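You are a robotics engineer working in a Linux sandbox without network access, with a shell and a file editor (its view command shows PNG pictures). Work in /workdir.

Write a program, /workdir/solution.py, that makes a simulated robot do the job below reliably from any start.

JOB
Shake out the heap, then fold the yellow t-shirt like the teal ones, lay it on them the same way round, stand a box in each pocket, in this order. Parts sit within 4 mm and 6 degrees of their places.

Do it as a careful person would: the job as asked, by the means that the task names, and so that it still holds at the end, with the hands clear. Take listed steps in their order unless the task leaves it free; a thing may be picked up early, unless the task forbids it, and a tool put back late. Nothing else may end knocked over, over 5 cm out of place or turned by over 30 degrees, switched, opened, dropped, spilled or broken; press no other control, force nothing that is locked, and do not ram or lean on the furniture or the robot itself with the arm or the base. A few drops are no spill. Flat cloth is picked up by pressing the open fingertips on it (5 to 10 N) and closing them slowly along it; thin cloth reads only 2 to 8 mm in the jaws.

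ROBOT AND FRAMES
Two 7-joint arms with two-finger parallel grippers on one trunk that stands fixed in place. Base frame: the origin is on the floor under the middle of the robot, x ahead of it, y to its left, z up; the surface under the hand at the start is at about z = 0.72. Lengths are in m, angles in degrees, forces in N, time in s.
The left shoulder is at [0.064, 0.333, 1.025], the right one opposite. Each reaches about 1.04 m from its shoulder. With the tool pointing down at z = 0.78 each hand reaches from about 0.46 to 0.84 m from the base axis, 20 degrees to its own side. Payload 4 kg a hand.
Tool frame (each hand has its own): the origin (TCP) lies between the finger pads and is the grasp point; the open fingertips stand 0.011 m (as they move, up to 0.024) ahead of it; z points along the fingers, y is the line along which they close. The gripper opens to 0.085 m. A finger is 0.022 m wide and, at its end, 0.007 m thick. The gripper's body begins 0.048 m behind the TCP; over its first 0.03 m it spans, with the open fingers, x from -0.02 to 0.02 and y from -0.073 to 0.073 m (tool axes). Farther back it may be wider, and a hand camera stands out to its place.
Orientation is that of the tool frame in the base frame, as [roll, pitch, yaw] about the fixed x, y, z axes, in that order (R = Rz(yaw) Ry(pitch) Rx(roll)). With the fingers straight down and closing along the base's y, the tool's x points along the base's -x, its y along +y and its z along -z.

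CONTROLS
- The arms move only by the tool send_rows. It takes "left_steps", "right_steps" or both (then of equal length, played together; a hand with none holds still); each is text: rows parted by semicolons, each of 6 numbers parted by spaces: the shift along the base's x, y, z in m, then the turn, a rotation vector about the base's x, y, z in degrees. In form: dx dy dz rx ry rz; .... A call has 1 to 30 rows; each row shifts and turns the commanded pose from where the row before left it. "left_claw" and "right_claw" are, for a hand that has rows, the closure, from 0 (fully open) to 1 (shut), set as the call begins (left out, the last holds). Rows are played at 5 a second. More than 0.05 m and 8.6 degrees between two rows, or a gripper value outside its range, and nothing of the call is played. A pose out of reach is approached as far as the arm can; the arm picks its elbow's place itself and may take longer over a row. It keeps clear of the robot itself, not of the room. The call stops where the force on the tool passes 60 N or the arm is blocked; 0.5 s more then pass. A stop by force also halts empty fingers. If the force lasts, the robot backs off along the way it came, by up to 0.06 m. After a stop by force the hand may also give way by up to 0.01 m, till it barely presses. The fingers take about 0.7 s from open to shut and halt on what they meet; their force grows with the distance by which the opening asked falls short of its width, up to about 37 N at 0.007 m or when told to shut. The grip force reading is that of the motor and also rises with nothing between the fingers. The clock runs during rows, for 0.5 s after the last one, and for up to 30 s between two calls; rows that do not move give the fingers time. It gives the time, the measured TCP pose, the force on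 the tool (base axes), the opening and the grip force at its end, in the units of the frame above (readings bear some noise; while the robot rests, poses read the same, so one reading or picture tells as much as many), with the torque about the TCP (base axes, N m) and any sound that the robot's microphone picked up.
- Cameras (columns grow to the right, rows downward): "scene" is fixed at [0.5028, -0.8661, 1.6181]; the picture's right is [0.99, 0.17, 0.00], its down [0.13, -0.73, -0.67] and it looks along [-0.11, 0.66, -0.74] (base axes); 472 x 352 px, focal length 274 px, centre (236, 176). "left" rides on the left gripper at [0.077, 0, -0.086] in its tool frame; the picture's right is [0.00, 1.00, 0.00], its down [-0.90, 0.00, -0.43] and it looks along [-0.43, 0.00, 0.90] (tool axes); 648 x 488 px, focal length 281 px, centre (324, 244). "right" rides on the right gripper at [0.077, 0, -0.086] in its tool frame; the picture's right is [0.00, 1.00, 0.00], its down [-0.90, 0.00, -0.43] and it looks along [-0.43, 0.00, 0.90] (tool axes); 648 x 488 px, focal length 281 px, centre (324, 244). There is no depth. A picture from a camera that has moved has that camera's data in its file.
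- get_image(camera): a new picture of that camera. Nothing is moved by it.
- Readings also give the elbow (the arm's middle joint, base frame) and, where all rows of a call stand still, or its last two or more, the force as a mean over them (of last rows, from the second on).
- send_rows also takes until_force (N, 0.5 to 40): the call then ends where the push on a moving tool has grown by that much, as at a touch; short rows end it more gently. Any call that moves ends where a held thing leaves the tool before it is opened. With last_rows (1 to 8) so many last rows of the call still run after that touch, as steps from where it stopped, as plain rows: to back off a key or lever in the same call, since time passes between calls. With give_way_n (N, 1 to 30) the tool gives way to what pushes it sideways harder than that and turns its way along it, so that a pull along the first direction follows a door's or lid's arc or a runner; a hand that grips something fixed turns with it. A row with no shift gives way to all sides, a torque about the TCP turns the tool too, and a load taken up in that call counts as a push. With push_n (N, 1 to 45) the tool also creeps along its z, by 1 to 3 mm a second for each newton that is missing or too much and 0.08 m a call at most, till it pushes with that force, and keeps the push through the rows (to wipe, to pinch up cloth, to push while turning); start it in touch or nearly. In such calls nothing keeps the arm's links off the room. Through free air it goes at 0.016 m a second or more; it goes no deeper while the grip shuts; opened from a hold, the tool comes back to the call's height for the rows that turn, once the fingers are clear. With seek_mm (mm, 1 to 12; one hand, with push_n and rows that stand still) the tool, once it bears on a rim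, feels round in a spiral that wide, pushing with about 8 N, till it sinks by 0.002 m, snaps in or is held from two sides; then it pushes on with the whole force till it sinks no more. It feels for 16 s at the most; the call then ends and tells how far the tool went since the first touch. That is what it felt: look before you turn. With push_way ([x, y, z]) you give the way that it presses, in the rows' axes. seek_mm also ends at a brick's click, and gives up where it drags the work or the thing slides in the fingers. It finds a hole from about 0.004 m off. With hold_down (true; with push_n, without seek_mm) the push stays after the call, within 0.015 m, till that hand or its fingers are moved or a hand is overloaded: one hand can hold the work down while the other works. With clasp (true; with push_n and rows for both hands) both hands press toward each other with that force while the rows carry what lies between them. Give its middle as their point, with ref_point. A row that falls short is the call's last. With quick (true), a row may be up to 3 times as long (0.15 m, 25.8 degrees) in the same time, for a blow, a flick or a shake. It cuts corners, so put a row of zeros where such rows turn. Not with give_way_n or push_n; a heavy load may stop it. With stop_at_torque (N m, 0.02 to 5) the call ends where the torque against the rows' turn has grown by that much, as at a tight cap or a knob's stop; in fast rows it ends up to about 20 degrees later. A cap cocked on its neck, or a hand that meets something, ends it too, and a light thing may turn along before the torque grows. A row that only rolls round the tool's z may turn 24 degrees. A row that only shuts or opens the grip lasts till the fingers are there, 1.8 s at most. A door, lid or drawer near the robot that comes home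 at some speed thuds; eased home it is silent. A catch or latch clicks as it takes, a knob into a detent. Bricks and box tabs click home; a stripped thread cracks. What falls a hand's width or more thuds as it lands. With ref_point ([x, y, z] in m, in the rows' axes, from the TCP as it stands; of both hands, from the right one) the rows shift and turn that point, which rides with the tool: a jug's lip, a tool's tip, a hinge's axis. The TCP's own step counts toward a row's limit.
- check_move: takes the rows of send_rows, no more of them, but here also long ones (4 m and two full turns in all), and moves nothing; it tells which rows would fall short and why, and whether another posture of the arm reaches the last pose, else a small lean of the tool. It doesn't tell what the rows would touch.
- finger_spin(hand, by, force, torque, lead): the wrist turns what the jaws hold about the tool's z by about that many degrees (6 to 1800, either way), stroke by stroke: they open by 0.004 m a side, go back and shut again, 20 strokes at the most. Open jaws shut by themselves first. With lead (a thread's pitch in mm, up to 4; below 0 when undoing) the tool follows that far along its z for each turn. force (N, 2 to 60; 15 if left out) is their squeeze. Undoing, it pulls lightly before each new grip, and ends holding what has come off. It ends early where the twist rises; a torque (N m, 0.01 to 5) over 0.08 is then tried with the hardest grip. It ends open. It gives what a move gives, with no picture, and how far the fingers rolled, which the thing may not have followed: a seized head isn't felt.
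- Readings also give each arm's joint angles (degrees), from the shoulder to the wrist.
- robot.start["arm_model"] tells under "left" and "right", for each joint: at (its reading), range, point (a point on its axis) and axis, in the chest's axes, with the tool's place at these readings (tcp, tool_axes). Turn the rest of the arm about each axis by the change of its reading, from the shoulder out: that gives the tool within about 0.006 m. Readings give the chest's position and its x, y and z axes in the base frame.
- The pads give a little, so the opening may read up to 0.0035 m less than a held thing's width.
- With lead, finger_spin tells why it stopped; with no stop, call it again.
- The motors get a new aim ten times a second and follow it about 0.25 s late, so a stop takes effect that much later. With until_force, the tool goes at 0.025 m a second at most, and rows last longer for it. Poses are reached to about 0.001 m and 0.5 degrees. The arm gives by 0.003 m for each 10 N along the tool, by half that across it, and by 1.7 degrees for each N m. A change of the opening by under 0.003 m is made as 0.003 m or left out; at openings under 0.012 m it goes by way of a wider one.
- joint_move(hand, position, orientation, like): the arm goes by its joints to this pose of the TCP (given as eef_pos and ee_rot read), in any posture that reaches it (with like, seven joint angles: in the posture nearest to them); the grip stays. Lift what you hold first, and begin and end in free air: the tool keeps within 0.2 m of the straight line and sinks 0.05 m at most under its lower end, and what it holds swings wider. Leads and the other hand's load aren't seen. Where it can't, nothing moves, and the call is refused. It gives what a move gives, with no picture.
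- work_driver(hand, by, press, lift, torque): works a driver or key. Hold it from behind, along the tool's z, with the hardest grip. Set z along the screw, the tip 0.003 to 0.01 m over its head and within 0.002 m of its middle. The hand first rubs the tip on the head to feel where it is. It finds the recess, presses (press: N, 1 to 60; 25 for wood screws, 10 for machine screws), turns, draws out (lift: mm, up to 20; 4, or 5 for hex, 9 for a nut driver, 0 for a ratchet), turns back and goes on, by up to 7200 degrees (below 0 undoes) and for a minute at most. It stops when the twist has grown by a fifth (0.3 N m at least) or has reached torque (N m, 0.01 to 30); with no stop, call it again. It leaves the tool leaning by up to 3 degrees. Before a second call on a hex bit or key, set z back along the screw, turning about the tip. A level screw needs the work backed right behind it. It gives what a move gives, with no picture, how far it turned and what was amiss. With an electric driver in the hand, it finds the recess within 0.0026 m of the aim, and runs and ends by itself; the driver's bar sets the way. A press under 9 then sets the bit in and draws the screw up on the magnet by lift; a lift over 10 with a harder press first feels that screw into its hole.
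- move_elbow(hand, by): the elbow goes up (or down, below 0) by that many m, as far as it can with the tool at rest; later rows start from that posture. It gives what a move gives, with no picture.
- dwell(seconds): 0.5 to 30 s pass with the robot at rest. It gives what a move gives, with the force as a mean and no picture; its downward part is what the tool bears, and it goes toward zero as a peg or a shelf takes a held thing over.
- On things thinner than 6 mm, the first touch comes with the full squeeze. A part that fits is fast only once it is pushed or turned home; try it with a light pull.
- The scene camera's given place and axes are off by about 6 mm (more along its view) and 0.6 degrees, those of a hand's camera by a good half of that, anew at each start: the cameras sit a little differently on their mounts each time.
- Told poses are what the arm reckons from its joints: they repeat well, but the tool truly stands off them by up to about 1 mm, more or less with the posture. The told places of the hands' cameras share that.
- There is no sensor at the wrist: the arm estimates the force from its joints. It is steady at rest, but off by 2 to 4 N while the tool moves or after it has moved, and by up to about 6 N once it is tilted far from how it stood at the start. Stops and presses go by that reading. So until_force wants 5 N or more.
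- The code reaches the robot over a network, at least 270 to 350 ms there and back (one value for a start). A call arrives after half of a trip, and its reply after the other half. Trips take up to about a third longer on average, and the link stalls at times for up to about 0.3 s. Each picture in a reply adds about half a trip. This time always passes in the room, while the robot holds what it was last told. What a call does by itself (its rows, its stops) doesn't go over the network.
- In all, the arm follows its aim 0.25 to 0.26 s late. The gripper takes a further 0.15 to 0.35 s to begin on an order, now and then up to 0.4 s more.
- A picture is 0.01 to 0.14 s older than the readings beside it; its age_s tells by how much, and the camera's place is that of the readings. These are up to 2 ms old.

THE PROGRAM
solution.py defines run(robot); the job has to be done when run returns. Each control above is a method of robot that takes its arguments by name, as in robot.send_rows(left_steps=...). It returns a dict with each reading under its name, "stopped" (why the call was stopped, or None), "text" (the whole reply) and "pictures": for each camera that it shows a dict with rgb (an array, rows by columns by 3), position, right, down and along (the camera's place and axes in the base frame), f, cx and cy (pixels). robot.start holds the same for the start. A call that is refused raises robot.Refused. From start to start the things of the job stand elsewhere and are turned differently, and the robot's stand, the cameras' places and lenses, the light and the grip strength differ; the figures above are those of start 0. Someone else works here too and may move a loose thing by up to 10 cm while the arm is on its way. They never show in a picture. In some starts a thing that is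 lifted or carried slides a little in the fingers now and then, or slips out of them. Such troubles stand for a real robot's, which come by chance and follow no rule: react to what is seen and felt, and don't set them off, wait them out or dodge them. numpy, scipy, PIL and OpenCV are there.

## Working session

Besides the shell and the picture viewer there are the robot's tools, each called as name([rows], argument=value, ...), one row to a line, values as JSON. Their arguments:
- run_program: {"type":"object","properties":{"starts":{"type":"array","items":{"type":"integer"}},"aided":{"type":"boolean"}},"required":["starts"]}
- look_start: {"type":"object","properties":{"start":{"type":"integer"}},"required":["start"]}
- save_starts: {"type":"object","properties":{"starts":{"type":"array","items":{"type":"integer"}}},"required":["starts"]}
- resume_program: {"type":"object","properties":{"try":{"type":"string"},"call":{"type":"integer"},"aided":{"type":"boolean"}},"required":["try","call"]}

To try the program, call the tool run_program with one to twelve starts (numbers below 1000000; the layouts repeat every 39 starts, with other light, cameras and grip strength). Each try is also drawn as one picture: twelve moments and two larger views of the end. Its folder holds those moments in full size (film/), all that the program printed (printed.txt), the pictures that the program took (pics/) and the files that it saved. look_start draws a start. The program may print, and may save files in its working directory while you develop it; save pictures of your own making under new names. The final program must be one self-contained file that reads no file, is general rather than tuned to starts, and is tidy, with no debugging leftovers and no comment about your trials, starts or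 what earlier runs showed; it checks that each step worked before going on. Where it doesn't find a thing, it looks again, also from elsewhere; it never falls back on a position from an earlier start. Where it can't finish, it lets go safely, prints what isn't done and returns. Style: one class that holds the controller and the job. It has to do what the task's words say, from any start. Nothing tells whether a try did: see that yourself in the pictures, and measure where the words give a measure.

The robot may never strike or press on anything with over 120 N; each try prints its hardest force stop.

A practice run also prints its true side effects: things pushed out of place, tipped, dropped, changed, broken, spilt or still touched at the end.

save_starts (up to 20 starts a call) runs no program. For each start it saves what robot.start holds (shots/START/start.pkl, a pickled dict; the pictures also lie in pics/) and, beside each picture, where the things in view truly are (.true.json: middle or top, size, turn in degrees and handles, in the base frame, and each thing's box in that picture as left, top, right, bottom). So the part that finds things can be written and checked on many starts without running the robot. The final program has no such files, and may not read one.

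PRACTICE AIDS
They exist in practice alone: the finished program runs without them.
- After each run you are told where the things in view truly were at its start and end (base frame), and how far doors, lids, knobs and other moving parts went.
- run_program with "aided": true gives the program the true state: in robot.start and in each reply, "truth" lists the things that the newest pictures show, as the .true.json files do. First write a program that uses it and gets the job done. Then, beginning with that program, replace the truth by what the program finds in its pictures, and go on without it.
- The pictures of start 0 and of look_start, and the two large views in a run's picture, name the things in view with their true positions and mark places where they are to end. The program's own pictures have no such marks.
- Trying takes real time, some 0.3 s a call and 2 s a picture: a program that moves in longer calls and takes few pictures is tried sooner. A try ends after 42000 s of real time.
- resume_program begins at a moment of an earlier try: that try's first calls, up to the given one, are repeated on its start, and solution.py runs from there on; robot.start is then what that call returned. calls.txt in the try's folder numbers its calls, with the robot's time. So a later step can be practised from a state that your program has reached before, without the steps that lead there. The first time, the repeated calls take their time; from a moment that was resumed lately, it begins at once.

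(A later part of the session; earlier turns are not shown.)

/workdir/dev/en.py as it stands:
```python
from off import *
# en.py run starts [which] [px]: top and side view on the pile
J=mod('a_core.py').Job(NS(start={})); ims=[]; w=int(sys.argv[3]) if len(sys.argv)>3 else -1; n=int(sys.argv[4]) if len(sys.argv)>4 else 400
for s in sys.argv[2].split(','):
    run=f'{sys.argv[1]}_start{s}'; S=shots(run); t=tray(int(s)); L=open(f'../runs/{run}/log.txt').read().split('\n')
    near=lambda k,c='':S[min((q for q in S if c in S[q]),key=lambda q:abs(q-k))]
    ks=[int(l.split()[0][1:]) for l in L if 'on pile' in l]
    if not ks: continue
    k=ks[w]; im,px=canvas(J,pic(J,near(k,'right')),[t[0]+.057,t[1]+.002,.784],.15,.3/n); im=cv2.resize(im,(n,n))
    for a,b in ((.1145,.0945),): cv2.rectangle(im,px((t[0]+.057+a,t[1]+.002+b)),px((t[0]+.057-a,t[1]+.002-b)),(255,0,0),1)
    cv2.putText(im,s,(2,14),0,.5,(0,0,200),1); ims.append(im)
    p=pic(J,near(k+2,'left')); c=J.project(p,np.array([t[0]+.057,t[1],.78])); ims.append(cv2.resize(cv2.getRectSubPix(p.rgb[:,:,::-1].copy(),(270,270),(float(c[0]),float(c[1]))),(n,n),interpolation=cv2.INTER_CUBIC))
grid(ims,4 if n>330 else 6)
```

View /workdir/dev/b.png

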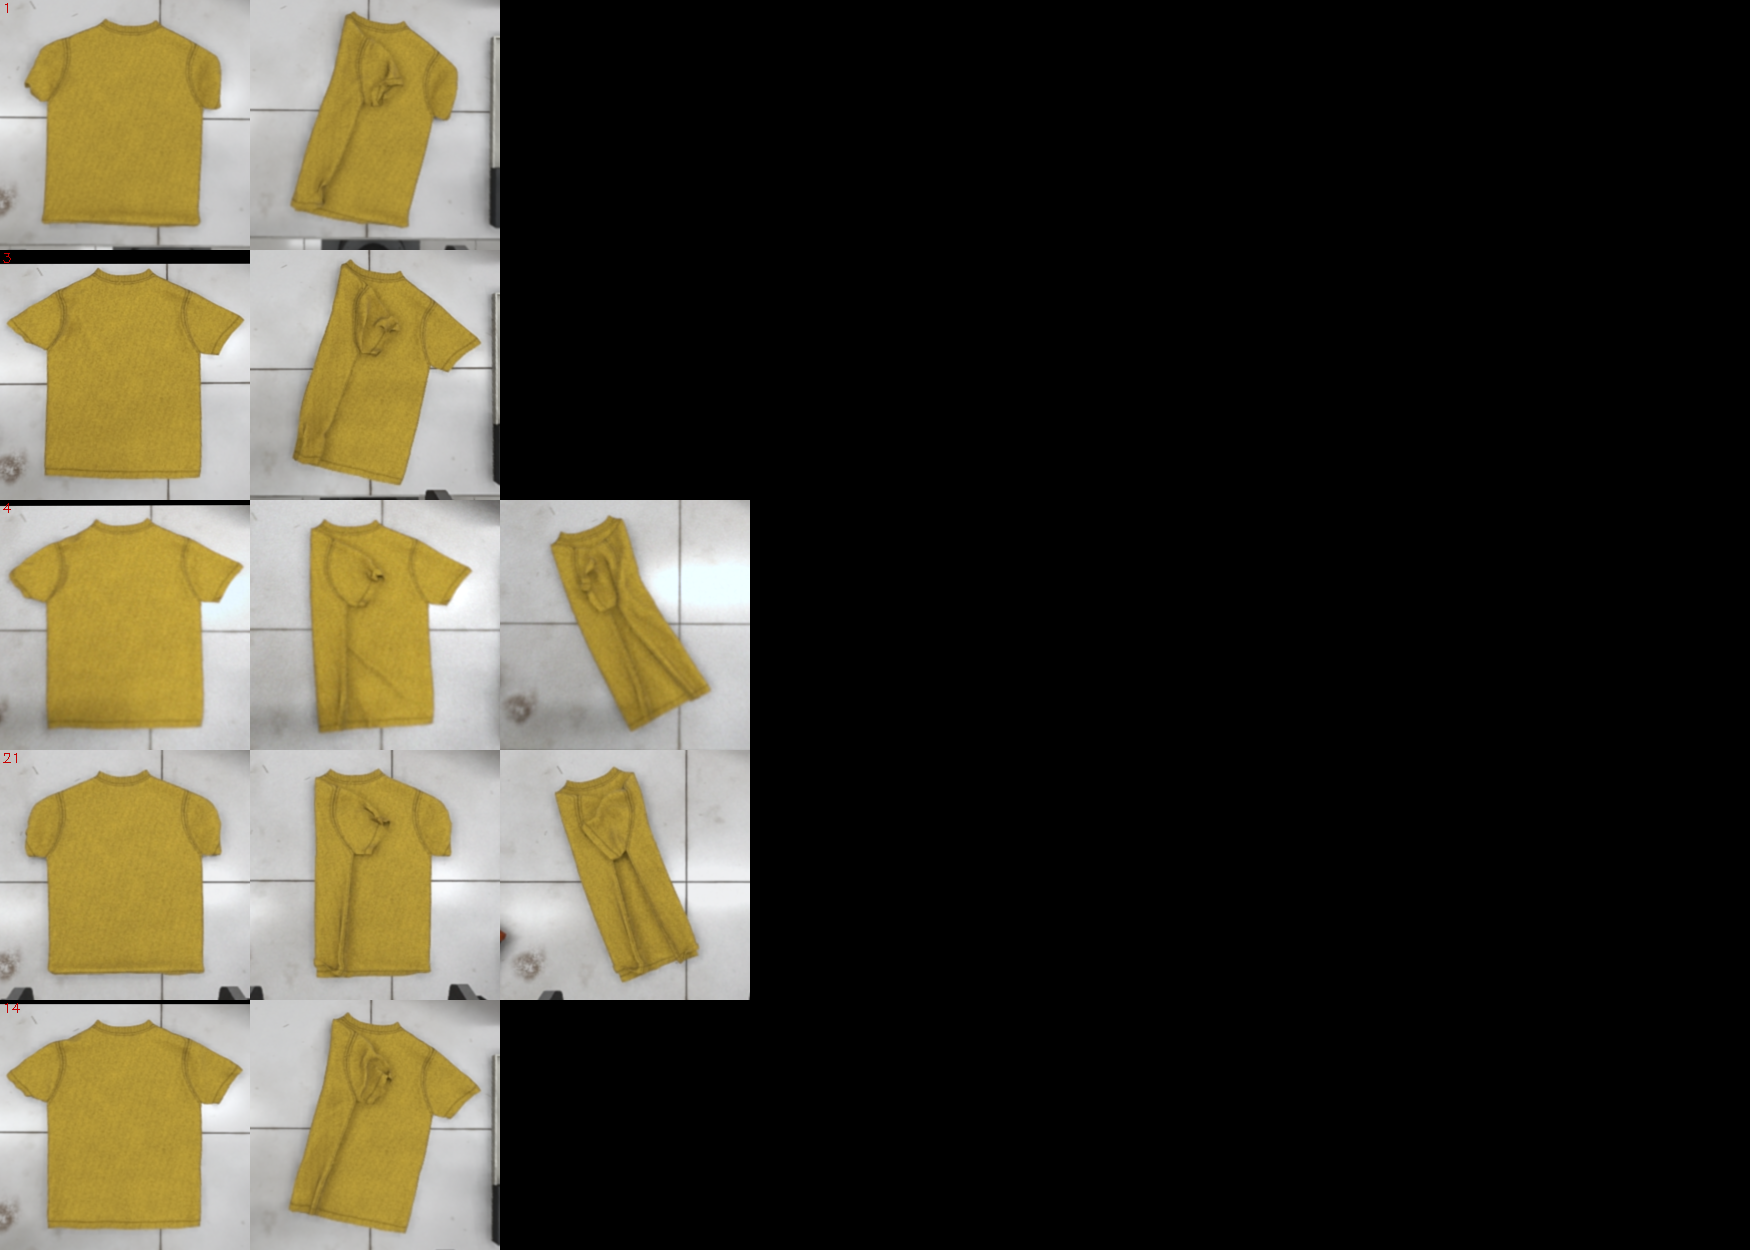

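View /workdir/dev/a.png

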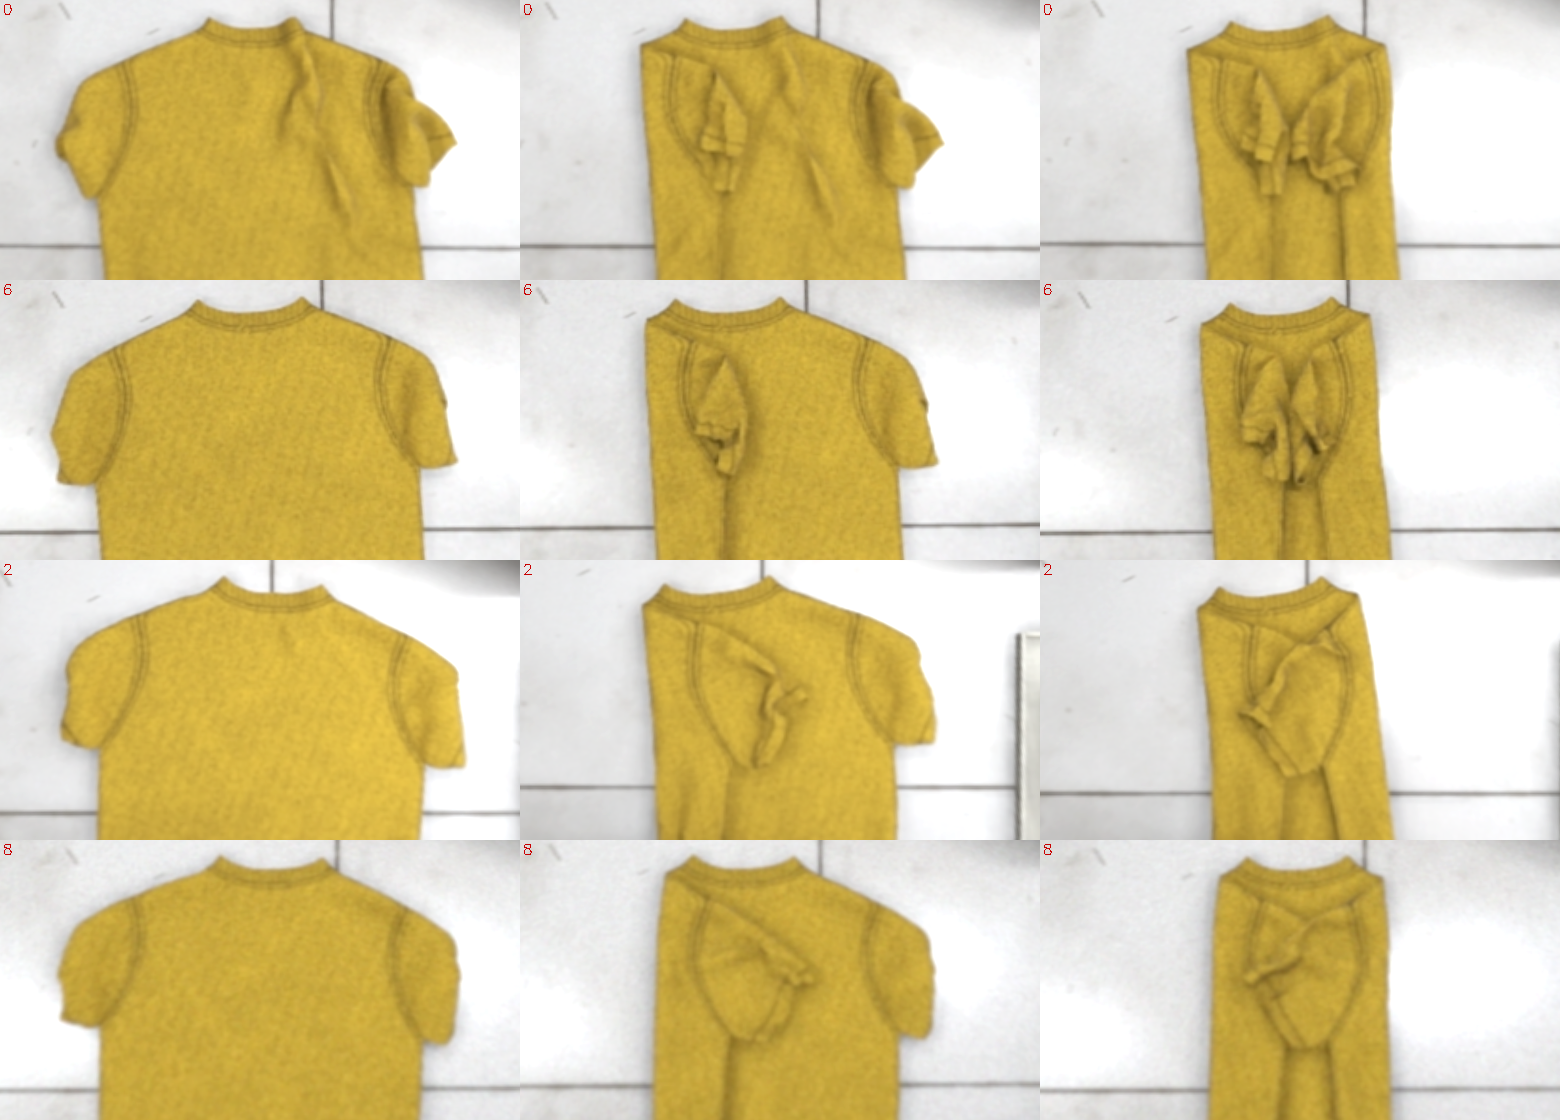

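```bash
cd /workdir; for s in 0 2 8 6 32; do echo "=== $s"; grep " pic " runs/031_start$s/log.txt | tail -10 | cut -c1-260; done; cd dev; python3 en.py 031 0,8,32 -1 430
```

```text
=== 0
  #97 pic left open 0.62 top 0.758 mid [0.497, 0.132, 0.73] size [0.436 0.245] neck [0.588, 0.139, 0.722]
  #109 pic left open 0.88 top 0.755 mid [0.522, 0.121, 0.725] size [0.322 0.368] neck [0.72, 0.124, 0.722]
  #119 pic left open 0.7 top 0.755 mid [0.522, 0.099, 0.726] size [0.25  0.408] neck [0.718, 0.132, 0.722]
  #129 pic left open 0.54 top 0.756 mid [0.519, 0.115, 0.728] size [0.197 0.404] neck [0.715, 0.133, 0.722]
  #137 pic left open 0.3 top 0.767 mid [0.419, 0.107, 0.734] size [0.188 0.212] neck [0.327, 0.121, 0.751]
  #143 pic left open 0.29 top 0.765 mid [0.419, 0.008, 0.733] size [0.202 0.185] neck [0.511, -0.029, 0.744]
  #145 pic right open 0.29 top 0.765 mid [0.419, 0.008, 0.733] size [0.202 0.185] neck [0.511, -0.029, 0.744]
  #152 pic left open 0.27 top 0.807 mid [0.503, -0.324, 0.779] size [0.198 0.191] neck [0.576, -0.351, 0.795] [[0.615, -0.258, 0.787], [0.421, -0.219, 0.771], [0.404, -0.409, 0.784], [0.586, -0.41, 0.774]]
  #156 pic right open 0.29 top 0.804 mid [0.504, -0.324, 0.778] size [0.203 0.191] neck [0.597, -0.347, 0.792] [[0.623, -0.233, 0.773], [0.42, -0.219, 0.77], [0.403, -0.409, 0.782], [0.61, -0.413, 0.77]]
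  #158 pic left open 0.29 top 0.804 mid [0.504, -0.324, 0.778] size [0.203 0.191] neck [0.597, -0.347, 0.792] [[0.623, -0.233, 0.773], [0.42, -0.219, 0.77], [0.403, -0.409, 0.782], [0.61, -0.413, 0.77]]
=== 2
  #61 pic left open 0.92 top 0.748 mid [0.525, 0.31, 0.724] size [0.358 0.323] neck [0.722, 0.299, 0.722]
  #72 pic left open 0.69 top 0.76 mid [0.501, 0.294, 0.726] size [0.273 0.413] neck [0.696, 0.345, 0.722]
  #84 pic left open 0.5 top 0.752 mid [0.503, 0.308, 0.728] size [0.161 0.41 ] neck [0.7, 0.336, 0.722]
  #92 pic left open 0.27 top 0.761 mid [0.409, 0.297, 0.735] size [0.166 0.215] neck [0.316, 0.307, 0.738]
  #98 pic left open 0.27 top 0.759 mid [0.425, 0.244, 0.733] size [0.173 0.213] neck [0.516, 0.237, 0.734]
  #100 pic right open 0.27 top 0.759 mid [0.425, 0.244, 0.733] size [0.173 0.213] neck [0.516, 0.237, 0.734]
  #107 pic left open 0.23 top 0.848 mid [0.495, -0.08, 0.784] size [0.166 0.175] neck [0.556, -0.131, 0.78] [[0.591, -0.162, 0.772], [0.589, 0.004, 0.772], [0.414, -0.005, 0.802], [0.43, -0.16, 0.784]]
  #109 pic left open 0.26 top 0.84 mid [0.499, -0.079, 0.783] size [0.169 0.193] neck [0.555, -0.13, 0.781] [[0.631, -0.155, 0.797], [0.607, 0.012, 0.776], [0.415, -0.002, 0.798], [0.434, -0.164, 0.779]]
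  #112 pic right open 0.25 top 0.839 mid [0.499, -0.079, 0.783] size [0.173 0.194] neck [0.56, -0.132, 0.793] [[0.632, -0.158, 0.774], [0.608, 0.013, 0.775], [0.415, -0.002, 0.798], [0.434, -0.165, 0.778]]
  #114 pic left open 0.25 top 0.839 mid [0.499, -0.079, 0.783] size [0.173 0.194] neck [0.56, -0.132, 0.793] [[0.632, -0.158, 0.774], [0.608, 0.013, 0.775], [0.415, -0.002, 0.798], [0.434, -0.165, 0.778]]
=== 8
  #50 pic left open 0.62 top 0.765 mid [0.49, 0.186, 0.729] size [0.487 0.244] neck [0.501, 0.178, 0.726]
  #62 pic left open 0.91 top 0.747 mid [0.524, 0.178, 0.725] size [0.371 0.353] neck [0.722, 0.168, 0.722]
  #73 pic left open 0.7 top 0.75 mid [0.521, 0.151, 0.726] size [0.264 0.421] neck [0.719, 0.18, 0.722]
  #85 pic left open 0.51 top 0.751 mid [0.523, 0.167, 0.727] size [0.164 0.415] neck [0.722, 0.17, 0.722]
  #93 pic left open 0.27 top 0.762 mid [0.423, 0.165, 0.733] size [0.179 0.211] neck [0.332, 0.18, 0.729]
  #100 pic left open 0.28 top 0.756 mid [0.424, 0.053, 0.732] size [0.175 0.215] neck [0.514, 0.045, 0.728]
  #102 pic right open 0.28 top 0.756 mid [0.424, 0.053, 0.732] size [0.175 0.215] neck [0.514, 0.045, 0.728]
  #109 pic left open 0.24 top 0.806 mid [0.514, -0.275, 0.779] size [0.179 0.174] neck [0.571, -0.288, 0.798] [[0.593, -0.367, 0.781], [0.593, -0.188, 0.777], [0.419, -0.192, 0.793], [0.431, -0.369, 0.788]]
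  #113 pic right open 0.27 top 0.804 mid [0.514, -0.275, 0.778] size [0.174 0.202] neck [0.606, -0.28, 0.781] [[0.62, -0.365, 0.779], [0.617, -0.191, 0.776], [0.415, -0.191, 0.786], [0.424, -0.37, 0.78]]
  #115 pic left open 0.27 top 0.804 mid [0.514, -0.275, 0.778] size [0.174 0.202] neck [0.606, -0.28, 0.781] [[0.62, -0.365, 0.779], [0.617, -0.191, 0.776], [0.415, -0.191, 0.786], [0.424, -0.37, 0.78]]
=== 6
  #62 pic left open 0.93 top 0.748 mid [0.473, 0.065, 0.725] size [0.353 0.369] neck [0.671, 0.073, 0.722]
  #72 pic left open 0.71 top 0.759 mid [0.471, 0.04, 0.726] size [0.257 0.418] neck [0.667, 0.079, 0.722]
  #82 pic left open 0.51 top 0.757 mid [0.472, 0.053, 0.728] size [0.168 0.415] neck [0.67, 0.068, 0.722]
  #90 pic left open 0.29 top 0.76 mid [0.359, 0.039, 0.734] size [0.176 0.221] neck [0.276, 0.045, 0.73]
  #94 pic left open 0.3 top 0.756 mid [0.358, 0.039, 0.734] size [0.176 0.221] neck [0.276, 0.045, 0.731]
  #101 pic left open 0.29 top 0.756 mid [0.36, -0.002, 0.733] size [0.179 0.222] neck [0.441, -0.002, 0.726]
  #103 pic right open 0.29 top 0.756 mid [0.36, -0.002, 0.733] size [0.179 0.222] neck [0.441, -0.002, 0.726]
  #110 pic left open 0.37 top 0.813 mid [0.392, -0.329, 0.767] size [0.3   0.136] neck [0.285, -0.213, 0.727] [[0.549, -0.376, 0.79], [0.327, -0.174, 0.722], [0.216, -0.253, 0.757], [0.523, -0.465, 0.789]]
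  #114 pic right open 0.4 top 0.812 mid [0.398, -0.329, 0.767] size [0.274 0.137] neck [0.284, -0.216, 0.729] [[0.565, -0.306, 0.771], [0.324, -0.176, 0.722], [0.216, -0.26, 0.757], [0.572, -0.461, 0.785]]
  #116 pic left open 0.4 top 0.812 mid [0.398, -0.329, 0.767] size [0.274 0.137] neck [0.284, -0.216, 0.729] [[0.565, -0.306, 0.771], [0.324, -0.176, 0.722], [0.216, -0.26, 0.757], [0.572, -0.461, 0.785]]
=== 32
  #61 pic left open 0.93 top 0.758 mid [0.592, 0.225, 0.725] size [0.349 0.365] neck [0.79, 0.224, 0.722]
  #72 pic left open 0.69 top 0.754 mid [0.585, 0.173, 0.726] size [0.425 0.245] neck [0.786, 0.193, 0.722]
  #83 pic left open 0.51 top 0.749 mid [0.589, 0.19, 0.727] size [0.425 0.182] neck [0.788, 0.187, 0.722]
  #92 pic left open 0.28 top 0.766 mid [0.482, 0.185, 0.733] size [0.198 0.199] neck [0.402, 0.211, 0.733]
  #98 pic left open 0.28 top 0.761 mid [0.489, 0.147, 0.732] size [0.196 0.208] neck [0.577, 0.142, 0.73]
  #100 pic right open 0.28 top 0.761 mid [0.489, 0.147, 0.732] size [0.196 0.208] neck [0.577, 0.142, 0.73]
  #107 pic left open 0.27 top 0.803 mid [0.605, -0.167, 0.777] size [0.178 0.187] neck [0.679, -0.189, 0.78] [[0.69, -0.092, 0.778], [0.513, -0.076, 0.789], [0.515, -0.263, 0.783], [0.689, -0.272, 0.788]]
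  #109 pic left open 0.28 top 0.802 mid [0.607, -0.167, 0.777] size [0.203 0.189] neck [0.688, -0.183, 0.777] [[0.714, -0.099, 0.784], [0.513, -0.074, 0.783], [0.515, -0.263, 0.781], [0.705, -0.274, 0.776]]
  #112 pic right open 0.28 top 0.805 mid [0.607, -0.166, 0.777] size [0.206 0.189] neck [0.689, -0.184, 0.774] [[0.719, -0.088, 0.78], [0.513, -0.074, 0.781], [0.515, -0.263, 0.781], [0.705, -0.276, 0.772]]
  #114 pic left open 0.28 top 0.805 mid [0.607, -0.166, 0.777] size [0.206 0.189] neck [0.689, -0.184, 0.774] [[0.719, -0.088, 0.78], [0.513, -0.074, 0.781], [0.515, -0.263, 0.781], [0.705, -0.276, 0.772]]
```

View /workdir/dev/a.png

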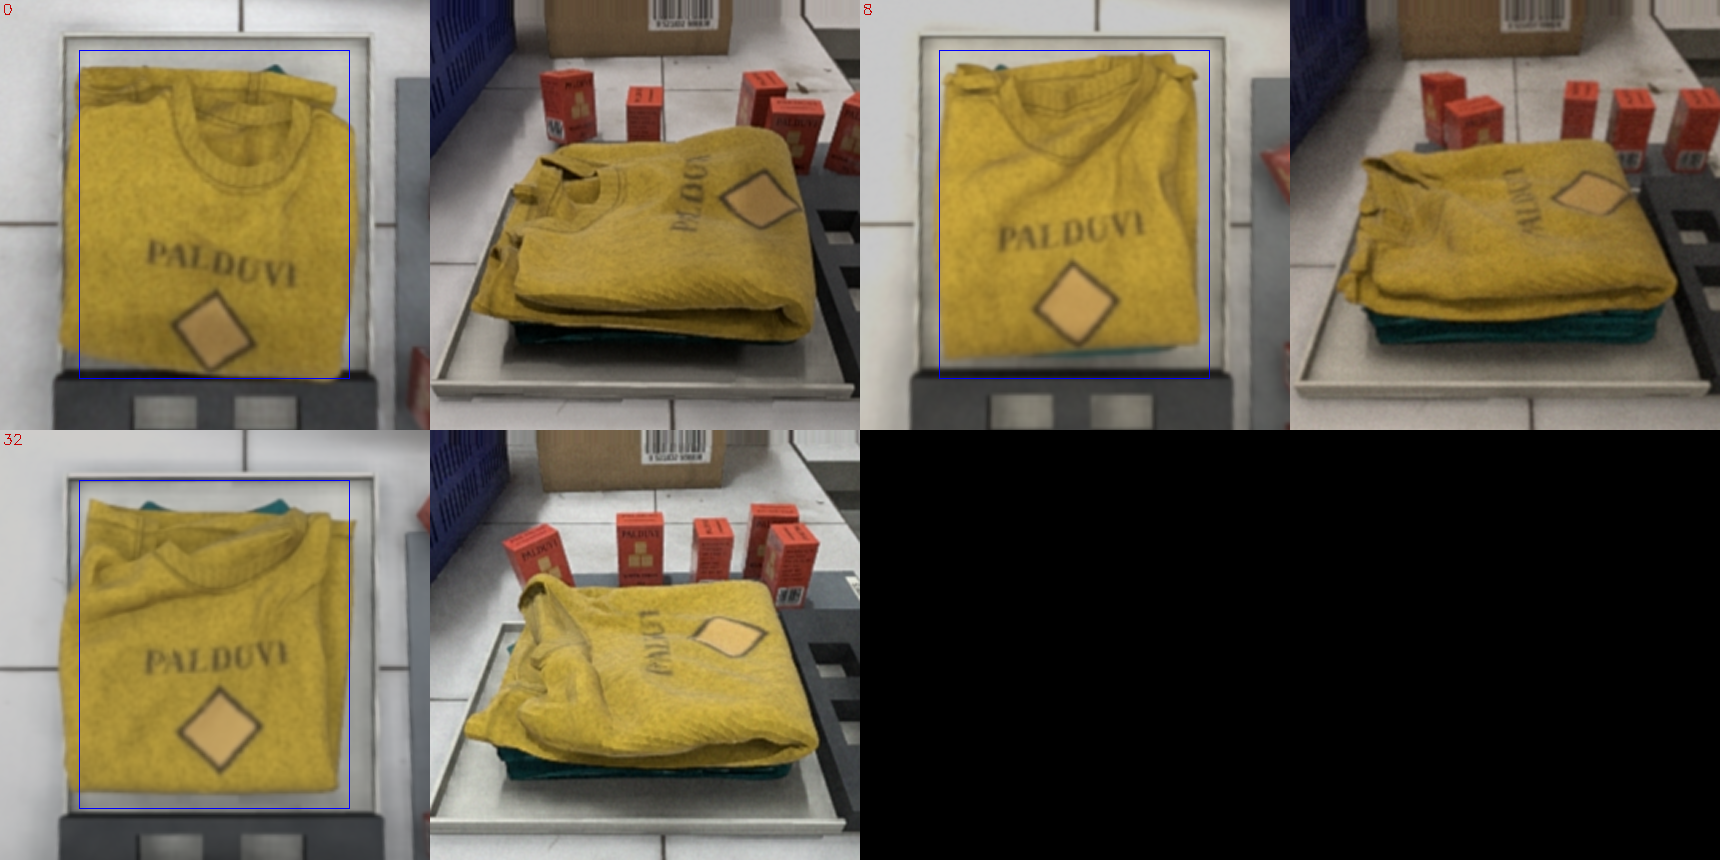

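```bash
cd /workdir; for r in 030 031; do for s in 0 1 2 3 4 21 8 6 32 11 14 24; do f=runs/${r}_start$s/log.txt; grep -q " laid " $f || continue; echo "=== $r $s"; grep -B6 " laid " $f | grep "pinched\|laid\|press" | sed 's/ j\[[^]]*\]//g' | cut -c1-200; grep "on pile" $f | cut -c1-100; done; done; grep -v "pic\|calib" runs/031_start11/log.txt | tail -14 | cut -c1-220;  grep pic runs/031_start11/log.txt | tail -3
```

```text
=== 030 0
#118 t=316 laid | l [558, -258, 802, -89, 24, 6] F[-2, 0, 3] gap 0.0059 | r [568, -398, 802, 91, -30, 6] F[1, 0, 0] gap 0.0050
#123 t=326 on pile [-16.  -2.  12.  -3.] turn 1 L=0.208 W=0.199 filled=0.94
=== 030 1
#132 t=356 laid | l [669, -208, 800, -89, 29, 6] F[-4, 0, 2] gap 0.0060 | r [664, -348, 802, 91, -30, 6] F[0, 1, 3] gap 0.0069
#137 t=367 on pile [  3. -16.  14.  -0.] turn 1 L=0.211 W=0.204 filled=0.92
=== 030 3
#113 t=316 laid | l [608, -205, 802, -89, 27, 6] F[1, 1, 3] gap 0.0073 | r [620, -346, 802, 91, -30, 6] F[-1, 0, 2] gap 0.0059
#118 t=326 on pile [-11.  -7.   9.   5.] turn 1 L=0.206 W=0.205 filled=0.94
=== 030 4
FAILED the shirt could not be folded and laid neatly
=== 030 21
#121 t=351 laid | l [548, -498, 798, -89, 51, 39] F[-5, 2, 0] gap 0.0064 | r [558, -648, 802, 91, -30, 6] F[-1, -3, 0] gap 0.0040
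FAILED the shirt could not be folded and laid neatly
#126 t=361 on pile [-6. 24. 31.  1.] turn -11 L=0.240 W=0.207 filled=0.84
=== 030 8
#119 t=324 laid | l [573, -208, 802, -105, 30, 0] F[0, -2, 4] gap 0.0063 | r [564, -348, 802, 90, -30, 6] F[-1, 1, 1] gap 0.0050
#124 t=334 on pile [-11.  -1.  13.  -5.] turn -5 L=0.214 W=0.188 filled=0.91
=== 030 6
#119 t=323 laid | l [525, -307, 803, -89, 24, 6] F[1, -1, 0] gap 0.0043 | r [523, -448, 801, 91, -30, 6] F[-2, 2, 1] gap 0.0064
#124 t=333 on pile [-3. -5.  6. 10.] turn 6 L=0.214 W=0.203 filled=0.94
=== 030 32
FAILED the shirt could not be folded and laid neatly
=== 030 11
#99 t=276 press | l [791, 318, 762, -68, -3, 24] F[0, 1, 0] gap 0.0016 | r [788, 166, 754, 83, -21, 33] F[1, 0, 4] gap 0.0256
#101 t=279 pinched | l [791, 318, 762, -68, -3, 24] F[0, 1, 0] gap 0.0016 | r [787, 165, 763, 83, -21, 33] F[1, 0, 0] gap 0.0000
#103 t=282 press | l [791, 318, 762, -68, -3, 24] F[0, 0, -1] gap 0.0016 | r [782, 166, 754, 83, -21, 33] F[-2, -1, 3] gap 0.0260
#105 t=285 pinched | l [791, 318, 762, -68, -3, 24] F[1, 0, 0] gap 0.0016 | r [781, 164, 762, 83, -21, 33] F[1, 0, 0] gap 0.0008
FAILED the shirt could not be folded and laid neatly
=== 030 14
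#109 t=286 laid | l [614, -256, 801, -90, 29, 6] F[-1, -1, 2] gap 0.0064 | r [612, -395, 801, 90, -30, 6] F[-4, -2, 7] gap 0.0048
FAILED the shirt could not be folded and laid neatly
#114 t=297 on pile [ -5. -24.   7.   1.] turn -1 L=0.194 W=0.198 filled=0.96
=== 030 24
FAILED the shirt could not be folded and laid neatly
=== 031 0
#146 t=407 press | l [522, 49, 749, -103, 3, 6] F[-2, 0, 8] gap 0.0508 | r [493, -81, 747, 78, 3, 6] F[2, 0, 1] gap 0.0505
#148 t=414 pinched | l [522, 49, 757, -103, 3, 6] F[0, -1, 0] gap 0.0053 | r [493, -81, 758, 77, 3, 6] F[1, 0, -3] gap 0.0079
#151 t=425 laid | l [570, -262, 802, -90, 27, 6] F[-1, 1, 0] gap 0.0050 | r [569, -394, 803, 90, -30, 6] F[-1, 1, 0] gap 0.0073
FAILED the shirt could not be folded and laid neatly
#156 t=435 on pile [-5.  3. 14. 10.] turn -2 L=0.216 W=0.207 filled=0.94
=== 031 1
#63 t=185 press | l [667, 363, 747, 177, 0, -3] F[-2, -1, 5] gap 0.0351 | r [410, 320, 747, -167, 0, -12] F[1, 1, 2] gap 0.0357
#65 t=189 pinched | l [666, 363, 756, 177, 0, -3] F[-1, 1, 1] gap 0.0033 | r [410, 320, 757, -167, 0, -12] F[0, 1, 0] gap 0.0039
FAILED the shirt could not be folded and laid neatly
=== 031 2
#101 t=305 press | l [517, 316, 748, -87, 0, 6] F[-1, 0, 8] gap 0.0508 | r [523, 182, 749, 93, 0, 6] F[-1, 0, 4] gap 0.0505
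#103 t=312 pinched | l [516, 315, 757, -87, 0, 6] F[0, 0, -1] gap 0.0043 | r [523, 181, 758, 92, 0, 6] F[-2, 2, 0] gap 0.0041
#106 t=323 laid | l [572, -11, 800, -90, 12, 6] F[0, -1, 1] gap 0.0043 | r [570, -143, 801, 90, -12, 6] F[-3, 0, 4] gap 0.0041
#112 t=333 on pile [-0.  7. -4. -4.] turn 2 L=0.225 W=0.176 filled=0.89
=== 031 3
#59 t=176 press | l [674, 418, 746, 180, 0, 0] F[-1, 1, 5] gap 0.0353 | r [379, 338, 748, -136, 0, -21] F[1, -3, 1] gap 0.0353
#61 t=180 pinched | l [673, 418, 756, 180, 0, 0] F[2, 1, -1] gap 0.0028 | r [377, 339, 758, -136, 0, -21] F[1, -1, 0] gap 0.0032
FAILED the shirt could not be folded and laid neatly
=== 031 4
#70 t=204 press | l [383, 58, 745, -177, 0, 0] F[1, -2, 3] gap 0.0352 | r [668, -15, 745, -147, 0, 0] F[1, 0, 1] gap 0.0356
#72 t=212 pinched | l [383, 57, 755, -177, 0, 0] F[0, -2, -2] gap 0.0044 | r [667, -15, 756, -147, 0, 0] F[0, 1, -1] gap 0.0036
FAILED the shirt could not be folded and laid neatly
=== 031 21
#75 t=214 press | l [329, -264, 746, 180, 0, 3] F[-1, 0, 3] gap 0.0352 | r [634, -304, 747, -150, 0, 0] F[0, -1, 5] gap 0.0356
#77 t=218 pinched | l [329, -263, 757, 180, 0, 3] F[0, 1, 0] gap 0.0028 | r [633, -304, 755, -150, 0, 0] F[0, -1, 0] gap 0.0036
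FAILED the shirt could not be folded and laid neatly
=== 031 8
#103 t=302 press | l [514, 124, 748, -101, 0, 6] F[-1, 0, 12] gap 0.0508 | r [521, -8, 749, 94, 0, 6] F[1, -1, 9] gap 0.0508
#105 t=306 pinched | l [513, 124, 756, -101, 0, 6] F[1, -1, -2] gap 0.0063 | r [520, -8, 757, 94, 0, 6] F[0, 1, 0] gap 0.0050
#108 t=317 laid | l [571, -211, 803, -105, 30, 0] F[0, -2, 3] gap 0.0053 | r [571, -344, 803, 90, -30, 6] F[0, -3, 2] gap 0.0050
#113 t=326 on pile [ 1. -9.  0.  0.] turn 2 L=0.208 W=0.188 filled=0.95
=== 031 6
#104 t=275 press | l [460, 70, 746, -102, 0, 6] F[1, 0, 5] gap 0.0505 | r [468, -60, 748, 93, 0, 6] F[-1, 0, 6] gap 0.0508
#106 t=279 pinched | l [459, 71, 757, -101, 0, 6] F[2, 0, 0] gap 0.0052 | r [467, -62, 757, 93, 0, 6] F[-1, 0, -1] gap 0.0043
#109 t=291 laid | l [511, -312, 802, -104, 30, 0] F[2, -1, -1] gap 0.0049 | r [513, -444, 801, 90, -30, 6] F[-1, 0, 0] gap 0.0041
FAILED the shirt could not be folded and laid neatly
#114 t=301 on pile [ -7. 114.  84.  -7.] turn -29 L=0.381 W=0.196 filled=0.67
=== 031 32
#101 t=283 press | l [574, 215, 750, -87, 0, 6] F[-2, 1, 11] gap 0.0512 | r [580, 84, 748, 93, 0, 6] F[-1, 0, 4] gap 0.0508
#103 t=288 pinched | l [573, 215, 758, -87, 0, 6] F[2, 0, 1] gap 0.0064 | r [579, 83, 757, 93, 0, 6] F[1, 0, 0] gap 0.0097
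#106 t=299 laid | l [667, -113, 802, -90, 12, 6] F[-2, 0, 4] gap 0.0048 | r [669, -245, 800, 90, -12, 6] F[-4, 0, 2] gap 0.0092
FAILED the shirt could not be folded and laid neatly
#112 t=308 on pile [-9. -9. 18.  3.] turn -3 L=0.203 W=0.203 filled=0.94
=== 031 11
#88 t=247 press | l [695, 232, 986, -106, -2, 6] F[0, 1, -1] gap 0.0348 | r [684, -48, 959, 110, 2, 10] F[-1, -2, -1] gap 0.0348
#90 t=252 pinched | l [695, 232, 998, -106, -2, 6] F[2, 2, -1] gap 0.0000 | r [682, -49, 970, 110, 2, 10] F[0, 0, 0] gap 0.0000
#92 t=255 press | l [704, 235, 983, -102, -2, 7] F[2, 0, -1] gap 0.0348 | r [681, -50, 969, 110, 2, 10] F[-1, 0, 1] gap 0.0348
#94 t=259 pinched | l [704, 235, 995, -102, -2, 7] F[1, 0, 0] gap 0.0000 | r [680, -50, 981, 110, 2, 10] F[0, -1, 1] gap 0.0000
FAILED the shirt could not be folded and laid neatly
=== 031 14
#59 t=161 press | l [662, 355, 745, -180, 0, 0] F[1, 0, 1] gap 0.0347 | r [378, 272, 746, -180, 0, 0] F[0, 0, 2] gap 0.0347
#61 t=165 pinched | l [662, 354, 756, -180, 0, 0] F[1, 0, -1] gap 0.0032 | r [377, 272, 756, -180, 0, 0] F[1, -2, 0] gap 0.0029
FAILED the shirt could not be folded and laid neatly
#83 t=233 v -0.002 0.422 u+ [87, 86, 91, 90, 89, 86, 84, 86, 86] u- [83, 85, 87, 87, 87, 87, 88, 90, 89]
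  #84 !! ['right hand out of reach, approached as far as the arm can']  [1, 54, -21, 34, 13, 96, -82] [20, 72, -12, 1, 2, 110, -93]
#84 t=239 press | l [685, 229, 991, -111, -1, 5] F[1, 0, -2] gap 0.0352 j[-21, 13, -82, 96] | r [685, -48, 947, 110, 3, 10] F[0, -1, 1] gap 0.0352 j[-12, 2, -93, 110]
#86 t=244 pinched | l [685, 229, 1002, -111, -1, 5] F[0, 0, -1] gap 0.0000 j[-21, 13, -82, 98] | r [684, -48, 959, 110, 2, 10] F[0, 0, 0] gap 0.0000 j[-16, 5, -94, 110]
  #88 !! ['right hand out of reach, approached as far as the arm can']  [2, 56, -20, 30, 11, 98, -86] [20, 71, -16, 2, 5, 110, -94]
#88 t=247 press | l [695, 232, 986, -106, -2, 6] F[0, 1, -1] gap 0.0348 j[-20, 11, -86, 98] | r [684, -48, 959, 110, 2, 10] F[-1, -2, -1] gap 0.0348 j[-16, 5, -94, 110]
#90 t=252 pinched | l [695, 232, 998, -106, -2, 6] F[2, 2, -1] gap 0.0000 j[-20, 11, -86, 100] | r [682, -49, 970, 110, 2, 10] F[0, 0, 0] gap 0.0000 j[-20, 9, -94, 110]
  #92 !! ['right hand out of reach, approached as far as the arm can']  [1, 58, -20, 26, 10, 99, -89] [19, 68, -20, 5, 10, 108, -95]
#92 t=255 press | l [704, 235, 983, -102, -2, 7] F[2, 0, -1] gap 0.0348 j[-20, 10, -89, 99] | r [681, -50, 969, 110, 2, 10] F[-1, 0, 1] gap 0.0348 j[-20, 10, -95, 108]
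#94 t=259 pinched | l [704, 235, 995, -102, -2, 7] F[1, 0, 0] gap 0.0000 j[-20, 10, -89, 102] | r [680, -50, 981, 110, 2, 10] F[0, -1, 1] gap 0.0000 j[-33, 22, -95, 110]
the fingers did not catch the cloth
FAILED the shirt could not be folded and laid neatly
#95 t=263 end | l [420, 620, 1073, -141, 0, 0] F[1, 0, -1] gap 0.0000 j[-28, 11, -9, 84] | r [569, -227, 1080, 180, 0, -16] F[0, -1, -3] gap 0.0000 j[-51, 28, -34, 70]
real 1798856263.663352
  #61 pic left open 0.9 top 0.755 mid [0.638, 0.196, 0.725] size [0.337 0.358] neck [0.838, 0.2, 0.722]
  #72 pic left open 0.69 top 0.752 mid [0.622, 0.165, 0.726] size [0.272 0.415] neck [0.819, 0.213, 0.722]
  #83 pic left open 0.51 top 0.765 mid [0.623, 0.184, 0.728] size [0.175 0.41 ] neck [0.82, 0.206, 0.722]
```

```bash
cd /workdir/dev; cat src/c_see.py
```

```text
    # ------------------------------------------------------------------ measuring pockets and boxes

    @staticmethod
    def read(image, pixels):
        """A one-channel image's values at any array of pixels."""
        return ndimage.map_coordinates(image, [pixels[..., 1], pixels[..., 0]], order=1, mode="nearest")

    @staticmethod
    def in_view(picture, pixels, rows=CLEAR_ROWS):
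        return (pixels.min(-1) > 2) & (pixels[..., 0] < 2 * picture.cx - 3) & (pixels[..., 1] < rows)

    def edge_pixels(self, picture, points, along, inside):
        """Where points on edges appear, and the ways across these edges, away from inside."""
        pixels = self.project(picture, points)
        normals = (self.project(picture, points + 0.001 * along) - pixels)[..., ::-1] * [1, -1]
        normals *= np.sign(((pixels - self.project(picture, inside)) * normals).sum(-1, keepdims=True))
        return pixels, normals / (np.linalg.norm(normals, axis=-1, keepdims=True) + 1e-9)

    def fit_edges(self, pictures, shade, model, spread, reaches):
        """Changes a model, by about `spread` at most, till its edges lie where a shade of the pictures
        falls off. Returns the change, and the share of the edges that were found in their places."""
        change, share = np.zeros(len(spread)), 0.0
        for reach in reaches:
            steps, found = np.arange(-reach, reach + 0.1, 0.25), []
            for picture in pictures:
                pixels, normals, used = model(change, picture)
                values = self.read(getattr(picture, shade), pixels[:, None] + steps[:, None] * normals[:, None])
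                fall = -4 * ndimage.gaussian_filter1d(values, 2, order=1, mode="nearest")
                peak = np.argmax(fall * (1 - 0.5 * (steps / reach) ** 2), axis=1)
                found.append((pixels + steps[peak, None] * normals, normals, used, used & (fall.max(1) > 0.02)))

            def misses(c):
                return np.concatenate([((model(c, picture)[0] - pixels) * normals).sum(1)[clear]
                                       for picture, (pixels, normals, _, clear) in zip(pictures, found)])

            change = least_squares(lambda c: np.r_[misses(c), 0.5 * c / spread], change, x_scale=spread,
                                   loss="cauchy", f_scale=reach / 3, max_nfev=15).x
            share = (abs(misses(change)) < 1).sum() / max(sum(used.sum() for _, _, used, _ in found), 1)
        return change, share

    def pockets(self, block):
        """The middles of the pockets' floors. A block is x, y, z and yaw."""
        return block[:3] - POCKET_DEPTH * Z + POCKETS @ self.upright(block[3]).T

    @staticmethod
    def upright(yaw):
        return Rotation.from_euler("z", yaw, degrees=True).as_matrix()

    def rim_edges(self, picture, block):
        """The edges of the block's grey top. Beyond each lies a darker wall, or else a paler floor."""
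        axes = self.upright(block[3])
        outward = np.repeat([X, -X, Y, -Y], 5, axis=0)
        along = np.cross(Z, outward)
        ring = outward / 2 + along * np.tile(np.linspace(-0.36, 0.36, 5), 4)[:, None]
        points = block[:3] + np.vstack([*(POCKETS[:, None] + ring * POCKET), BLOCK_MIDDLE + ring * BLOCK]) @ axes.T
        beyond = np.vstack([-outward] * len(POCKETS) + [outward]) @ axes.T
        wall = ((picture.position - points) * beyond).sum(1, keepdims=True) / (picture.position[2] - block[2])
        pixels, normals = self.edge_pixels(picture, points, np.cross(Z, beyond), points - 0.01 * beyond * np.sign(wall))
        hidden = sum(self.read(picture.orange, pixels + step * normals) for step in (-4, 0, 4)) > 0
        return pixels, normals, self.in_view(picture, pixels) & ~hidden & (abs(wall[:, 0] - 0.035) > 0.045)

    def refit_block(self, pictures, block, spread, reaches):
        change, share = self.fit_edges(pictures, "brightness", lambda c, p: self.rim_edges(p, block + c),
                                       np.array([spread, spread, 0.0005, 300 * spread]), reaches)
        return block + change, share

    def find_block(self, picture, near, yaw):
        """The block's rough place: where its pockets are pale, or hold boxes, and all round them is dark."""
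        points, colour = self.top_view(picture, self.at(near, POCKET_RIM), 0.25)
        pale = np.minimum(ndimage.uniform_filter(colour[..., 0], 4), 0.9)

        def beside(image, offset):
            return np.roll(image, -np.round(offset[:2] / 0.002).astype(int), (0, 1))

        options = []
        for turned in yaw + np.arange(-15, 16, 3.0):
            axes = self.upright(turned)
            hole = np.min([pale - (beside(pale, d) + beside(pale, -d)) / 2 for d in (axes * (POCKET / 2 + 0.009)).T[:2]], 0)
            score = np.sum([np.minimum(beside(hole, middle), 0.25) for middle in POCKETS @ axes.T], 0)
            score = ndimage.uniform_filter(score, 5)
            options.append((score.max(), np.r_[points.reshape(-1, 3)[score.argmax()], turned]))
        score, block = max(options, key=lambda option: option[0])
        return block if score > 0.8 else None

    def box_edges(self, picture, centre, axes, rows=CLEAR_ROWS):
        """Points on the edges of a box, or of many, and which of them lie on its outline."""
        sides = np.array([np.roll([0, a, b], k) for k in range(3) for a in (1, -1) for b in (1, -1)]).repeat(5, 0)
        along = 1.0 - abs(sides)
        points = (sides / 2 + along * np.tile(np.linspace(-0.4, 0.4, 5), 12)[:, None]) * (BOX - 2 * BOX_ROUNDING)
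        centre, turned = centre[..., None, :], np.swapaxes(axes, -1, -2)
        facing = ((picture.position - centre) @ axes * sides > BOX / 2).sum(-1)
        points = centre + points @ turned
        pixels, normals = self.edge_pixels(picture, points, along @ turned, centre)
        pixels += normals * BOX_ROUNDING * picture.f / ((points - picture.position) @ picture.along)[..., None]
        sunk = (points - self.block[:3]) @ self.upright(self.block[3]) - BLOCK_MIDDLE
        sunk = (abs(sunk) < BLOCK / 2)[..., :2].all(-1) & (sunk[..., 2] < 0.003)
        return pixels, normals, (facing == 1) & ~sunk & self.in_view(picture, pixels, rows)

    def refit_box(self, pictures, box, spread, reaches=(6, 4, 2, 2), rows=CLEAR_ROWS):
        """The box moved onto its outline in the pictures; spread is in m and degrees, in its own axes."""
        def moved(change):
            return (box.centre + box.axes @ change[:3],
                    box.axes @ Rotation.from_rotvec(change[3:], degrees=True).as_matrix())

        change, share = self.fit_edges(pictures, "unprinted", lambda c, p: self.box_edges(p, *moved(c), rows),
                                       np.array(spread, float), reaches)
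        centre, axes = moved(change)
        return SimpleNamespace(centre=centre, axes=axes, share=share)

    def resting(self, yaws, tilts=(90,)):
        """The axes of a box that stands, or is tipped onto its back or its side, at each yaw."""
        rests = Rotation.from_rotvec([0 * X] + [tilt * way for tilt in tilts for way in (X, Y)], degrees=True).as_matrix()
        return np.array([self.upright(yaw) @ rest for rest in rests for yaw in yaws])

    def find_box(self, pictures, foot):
        """The box whose outline fits the pictures best near a point on the surface, or None.
        On the block it may hang in a pocket at any slant."""
        ticks = np.arange(-0.021, 0.022, 0.003)
        lifts, tilts = ((0, -0.012), (90, 25, -25, 55, -55)) if foot[2] == POCKET_RIM else ((0.002,), (90,))
        places = foot + np.stack(np.meshgrid(ticks, ticks, lifts), -1).reshape(-1, 3)
        masks = [ndimage.gaussian_filter(picture.orange, 1) for picture in pictures]
        guesses = []
        for axes in self.resting(range(0, 180, 12), tilts):
            centres, score = places + abs(axes[2]) @ BOX / 2 * Z, 0
            for picture, mask in zip(pictures, masks):
                pixels, normals, used = self.box_edges(picture, centres, axes)
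                step = 2 * self.read(mask, pixels - 3 * normals) - self.read(mask, pixels + 3 * normals)
                score = score + (step * used).sum(1) / np.maximum(used.sum(1), 20)
            guesses.append((score.max(), SimpleNamespace(centre=centres[score.argmax()], axes=axes)))
        guesses.sort(key=lambda guess: -guess[0])
        box = max((self.refit_box(pictures, guess, [0.005] * 3 + [6] * 3) for _, guess in guesses[:5]),
                  key=lambda box: box.share)
        if self.top_sign(pictures, box) < (0 if box.axes[2, 2] < 0.7 else -0.5):
            box.axes = box.axes * [1, -1, -1]
        return box if box.share > 0.5 else None

    def top_sign(self, pictures, box):
        """Above zero where the print is the right way up: the stack of wafers on a broad face
        narrows upward, and the barcode on a narrow face is at the bottom."""
        marks = {0: [(0, u, v) for u in (-0.005, 0, 0.005) for v in (-0.022, -0.019)],
                 1: [(u, 0, v) for u, v in ((-0.01, -0.007), (-0.01, -0.004), (0.01, -0.007), (0.01, -0.004),
                                            (-0.003, 0.012), (0.003, 0.012))]}
        signs = []
        for picture in pictures:
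            view = self.unit(picture.position - box.centre) @ box.axes
            k = int(abs(view[1]) > abs(view[0]))
            face = np.array(marks[k]) + np.sign(view[k]) * BOX[k] / 2 * np.eye(3)[k]
            pale, plain = (self.read(picture.redness, self.project(picture, box.centre + face * flip @ box.axes.T)).mean()
                           for flip in ([1, 1, 1], [1, 1, -1]))
            signs.append((plain - pale) / (plain + pale + 0.1) * (abs(view[k]) > 0.3))
        return np.mean(signs)

    def orange(self, pictures, points):
        """Which points are orange in every picture that shows them, glare aside, and in half of them at least."""
        shown, red, other = np.zeros((3,) + points.shape[:-1])
        for picture in pictures:
            pixels = self.project(picture, points)
            inside, orange = self.in_view(picture, pixels), self.read(picture.orange, pixels) > 0.5
            shown += inside
            red += inside & orange
            other += inside & ~orange & (self.read(picture.glare, pixels) < 0.5)
        return (shown > 1) & (2 * red >= shown) & (other == 0)
```

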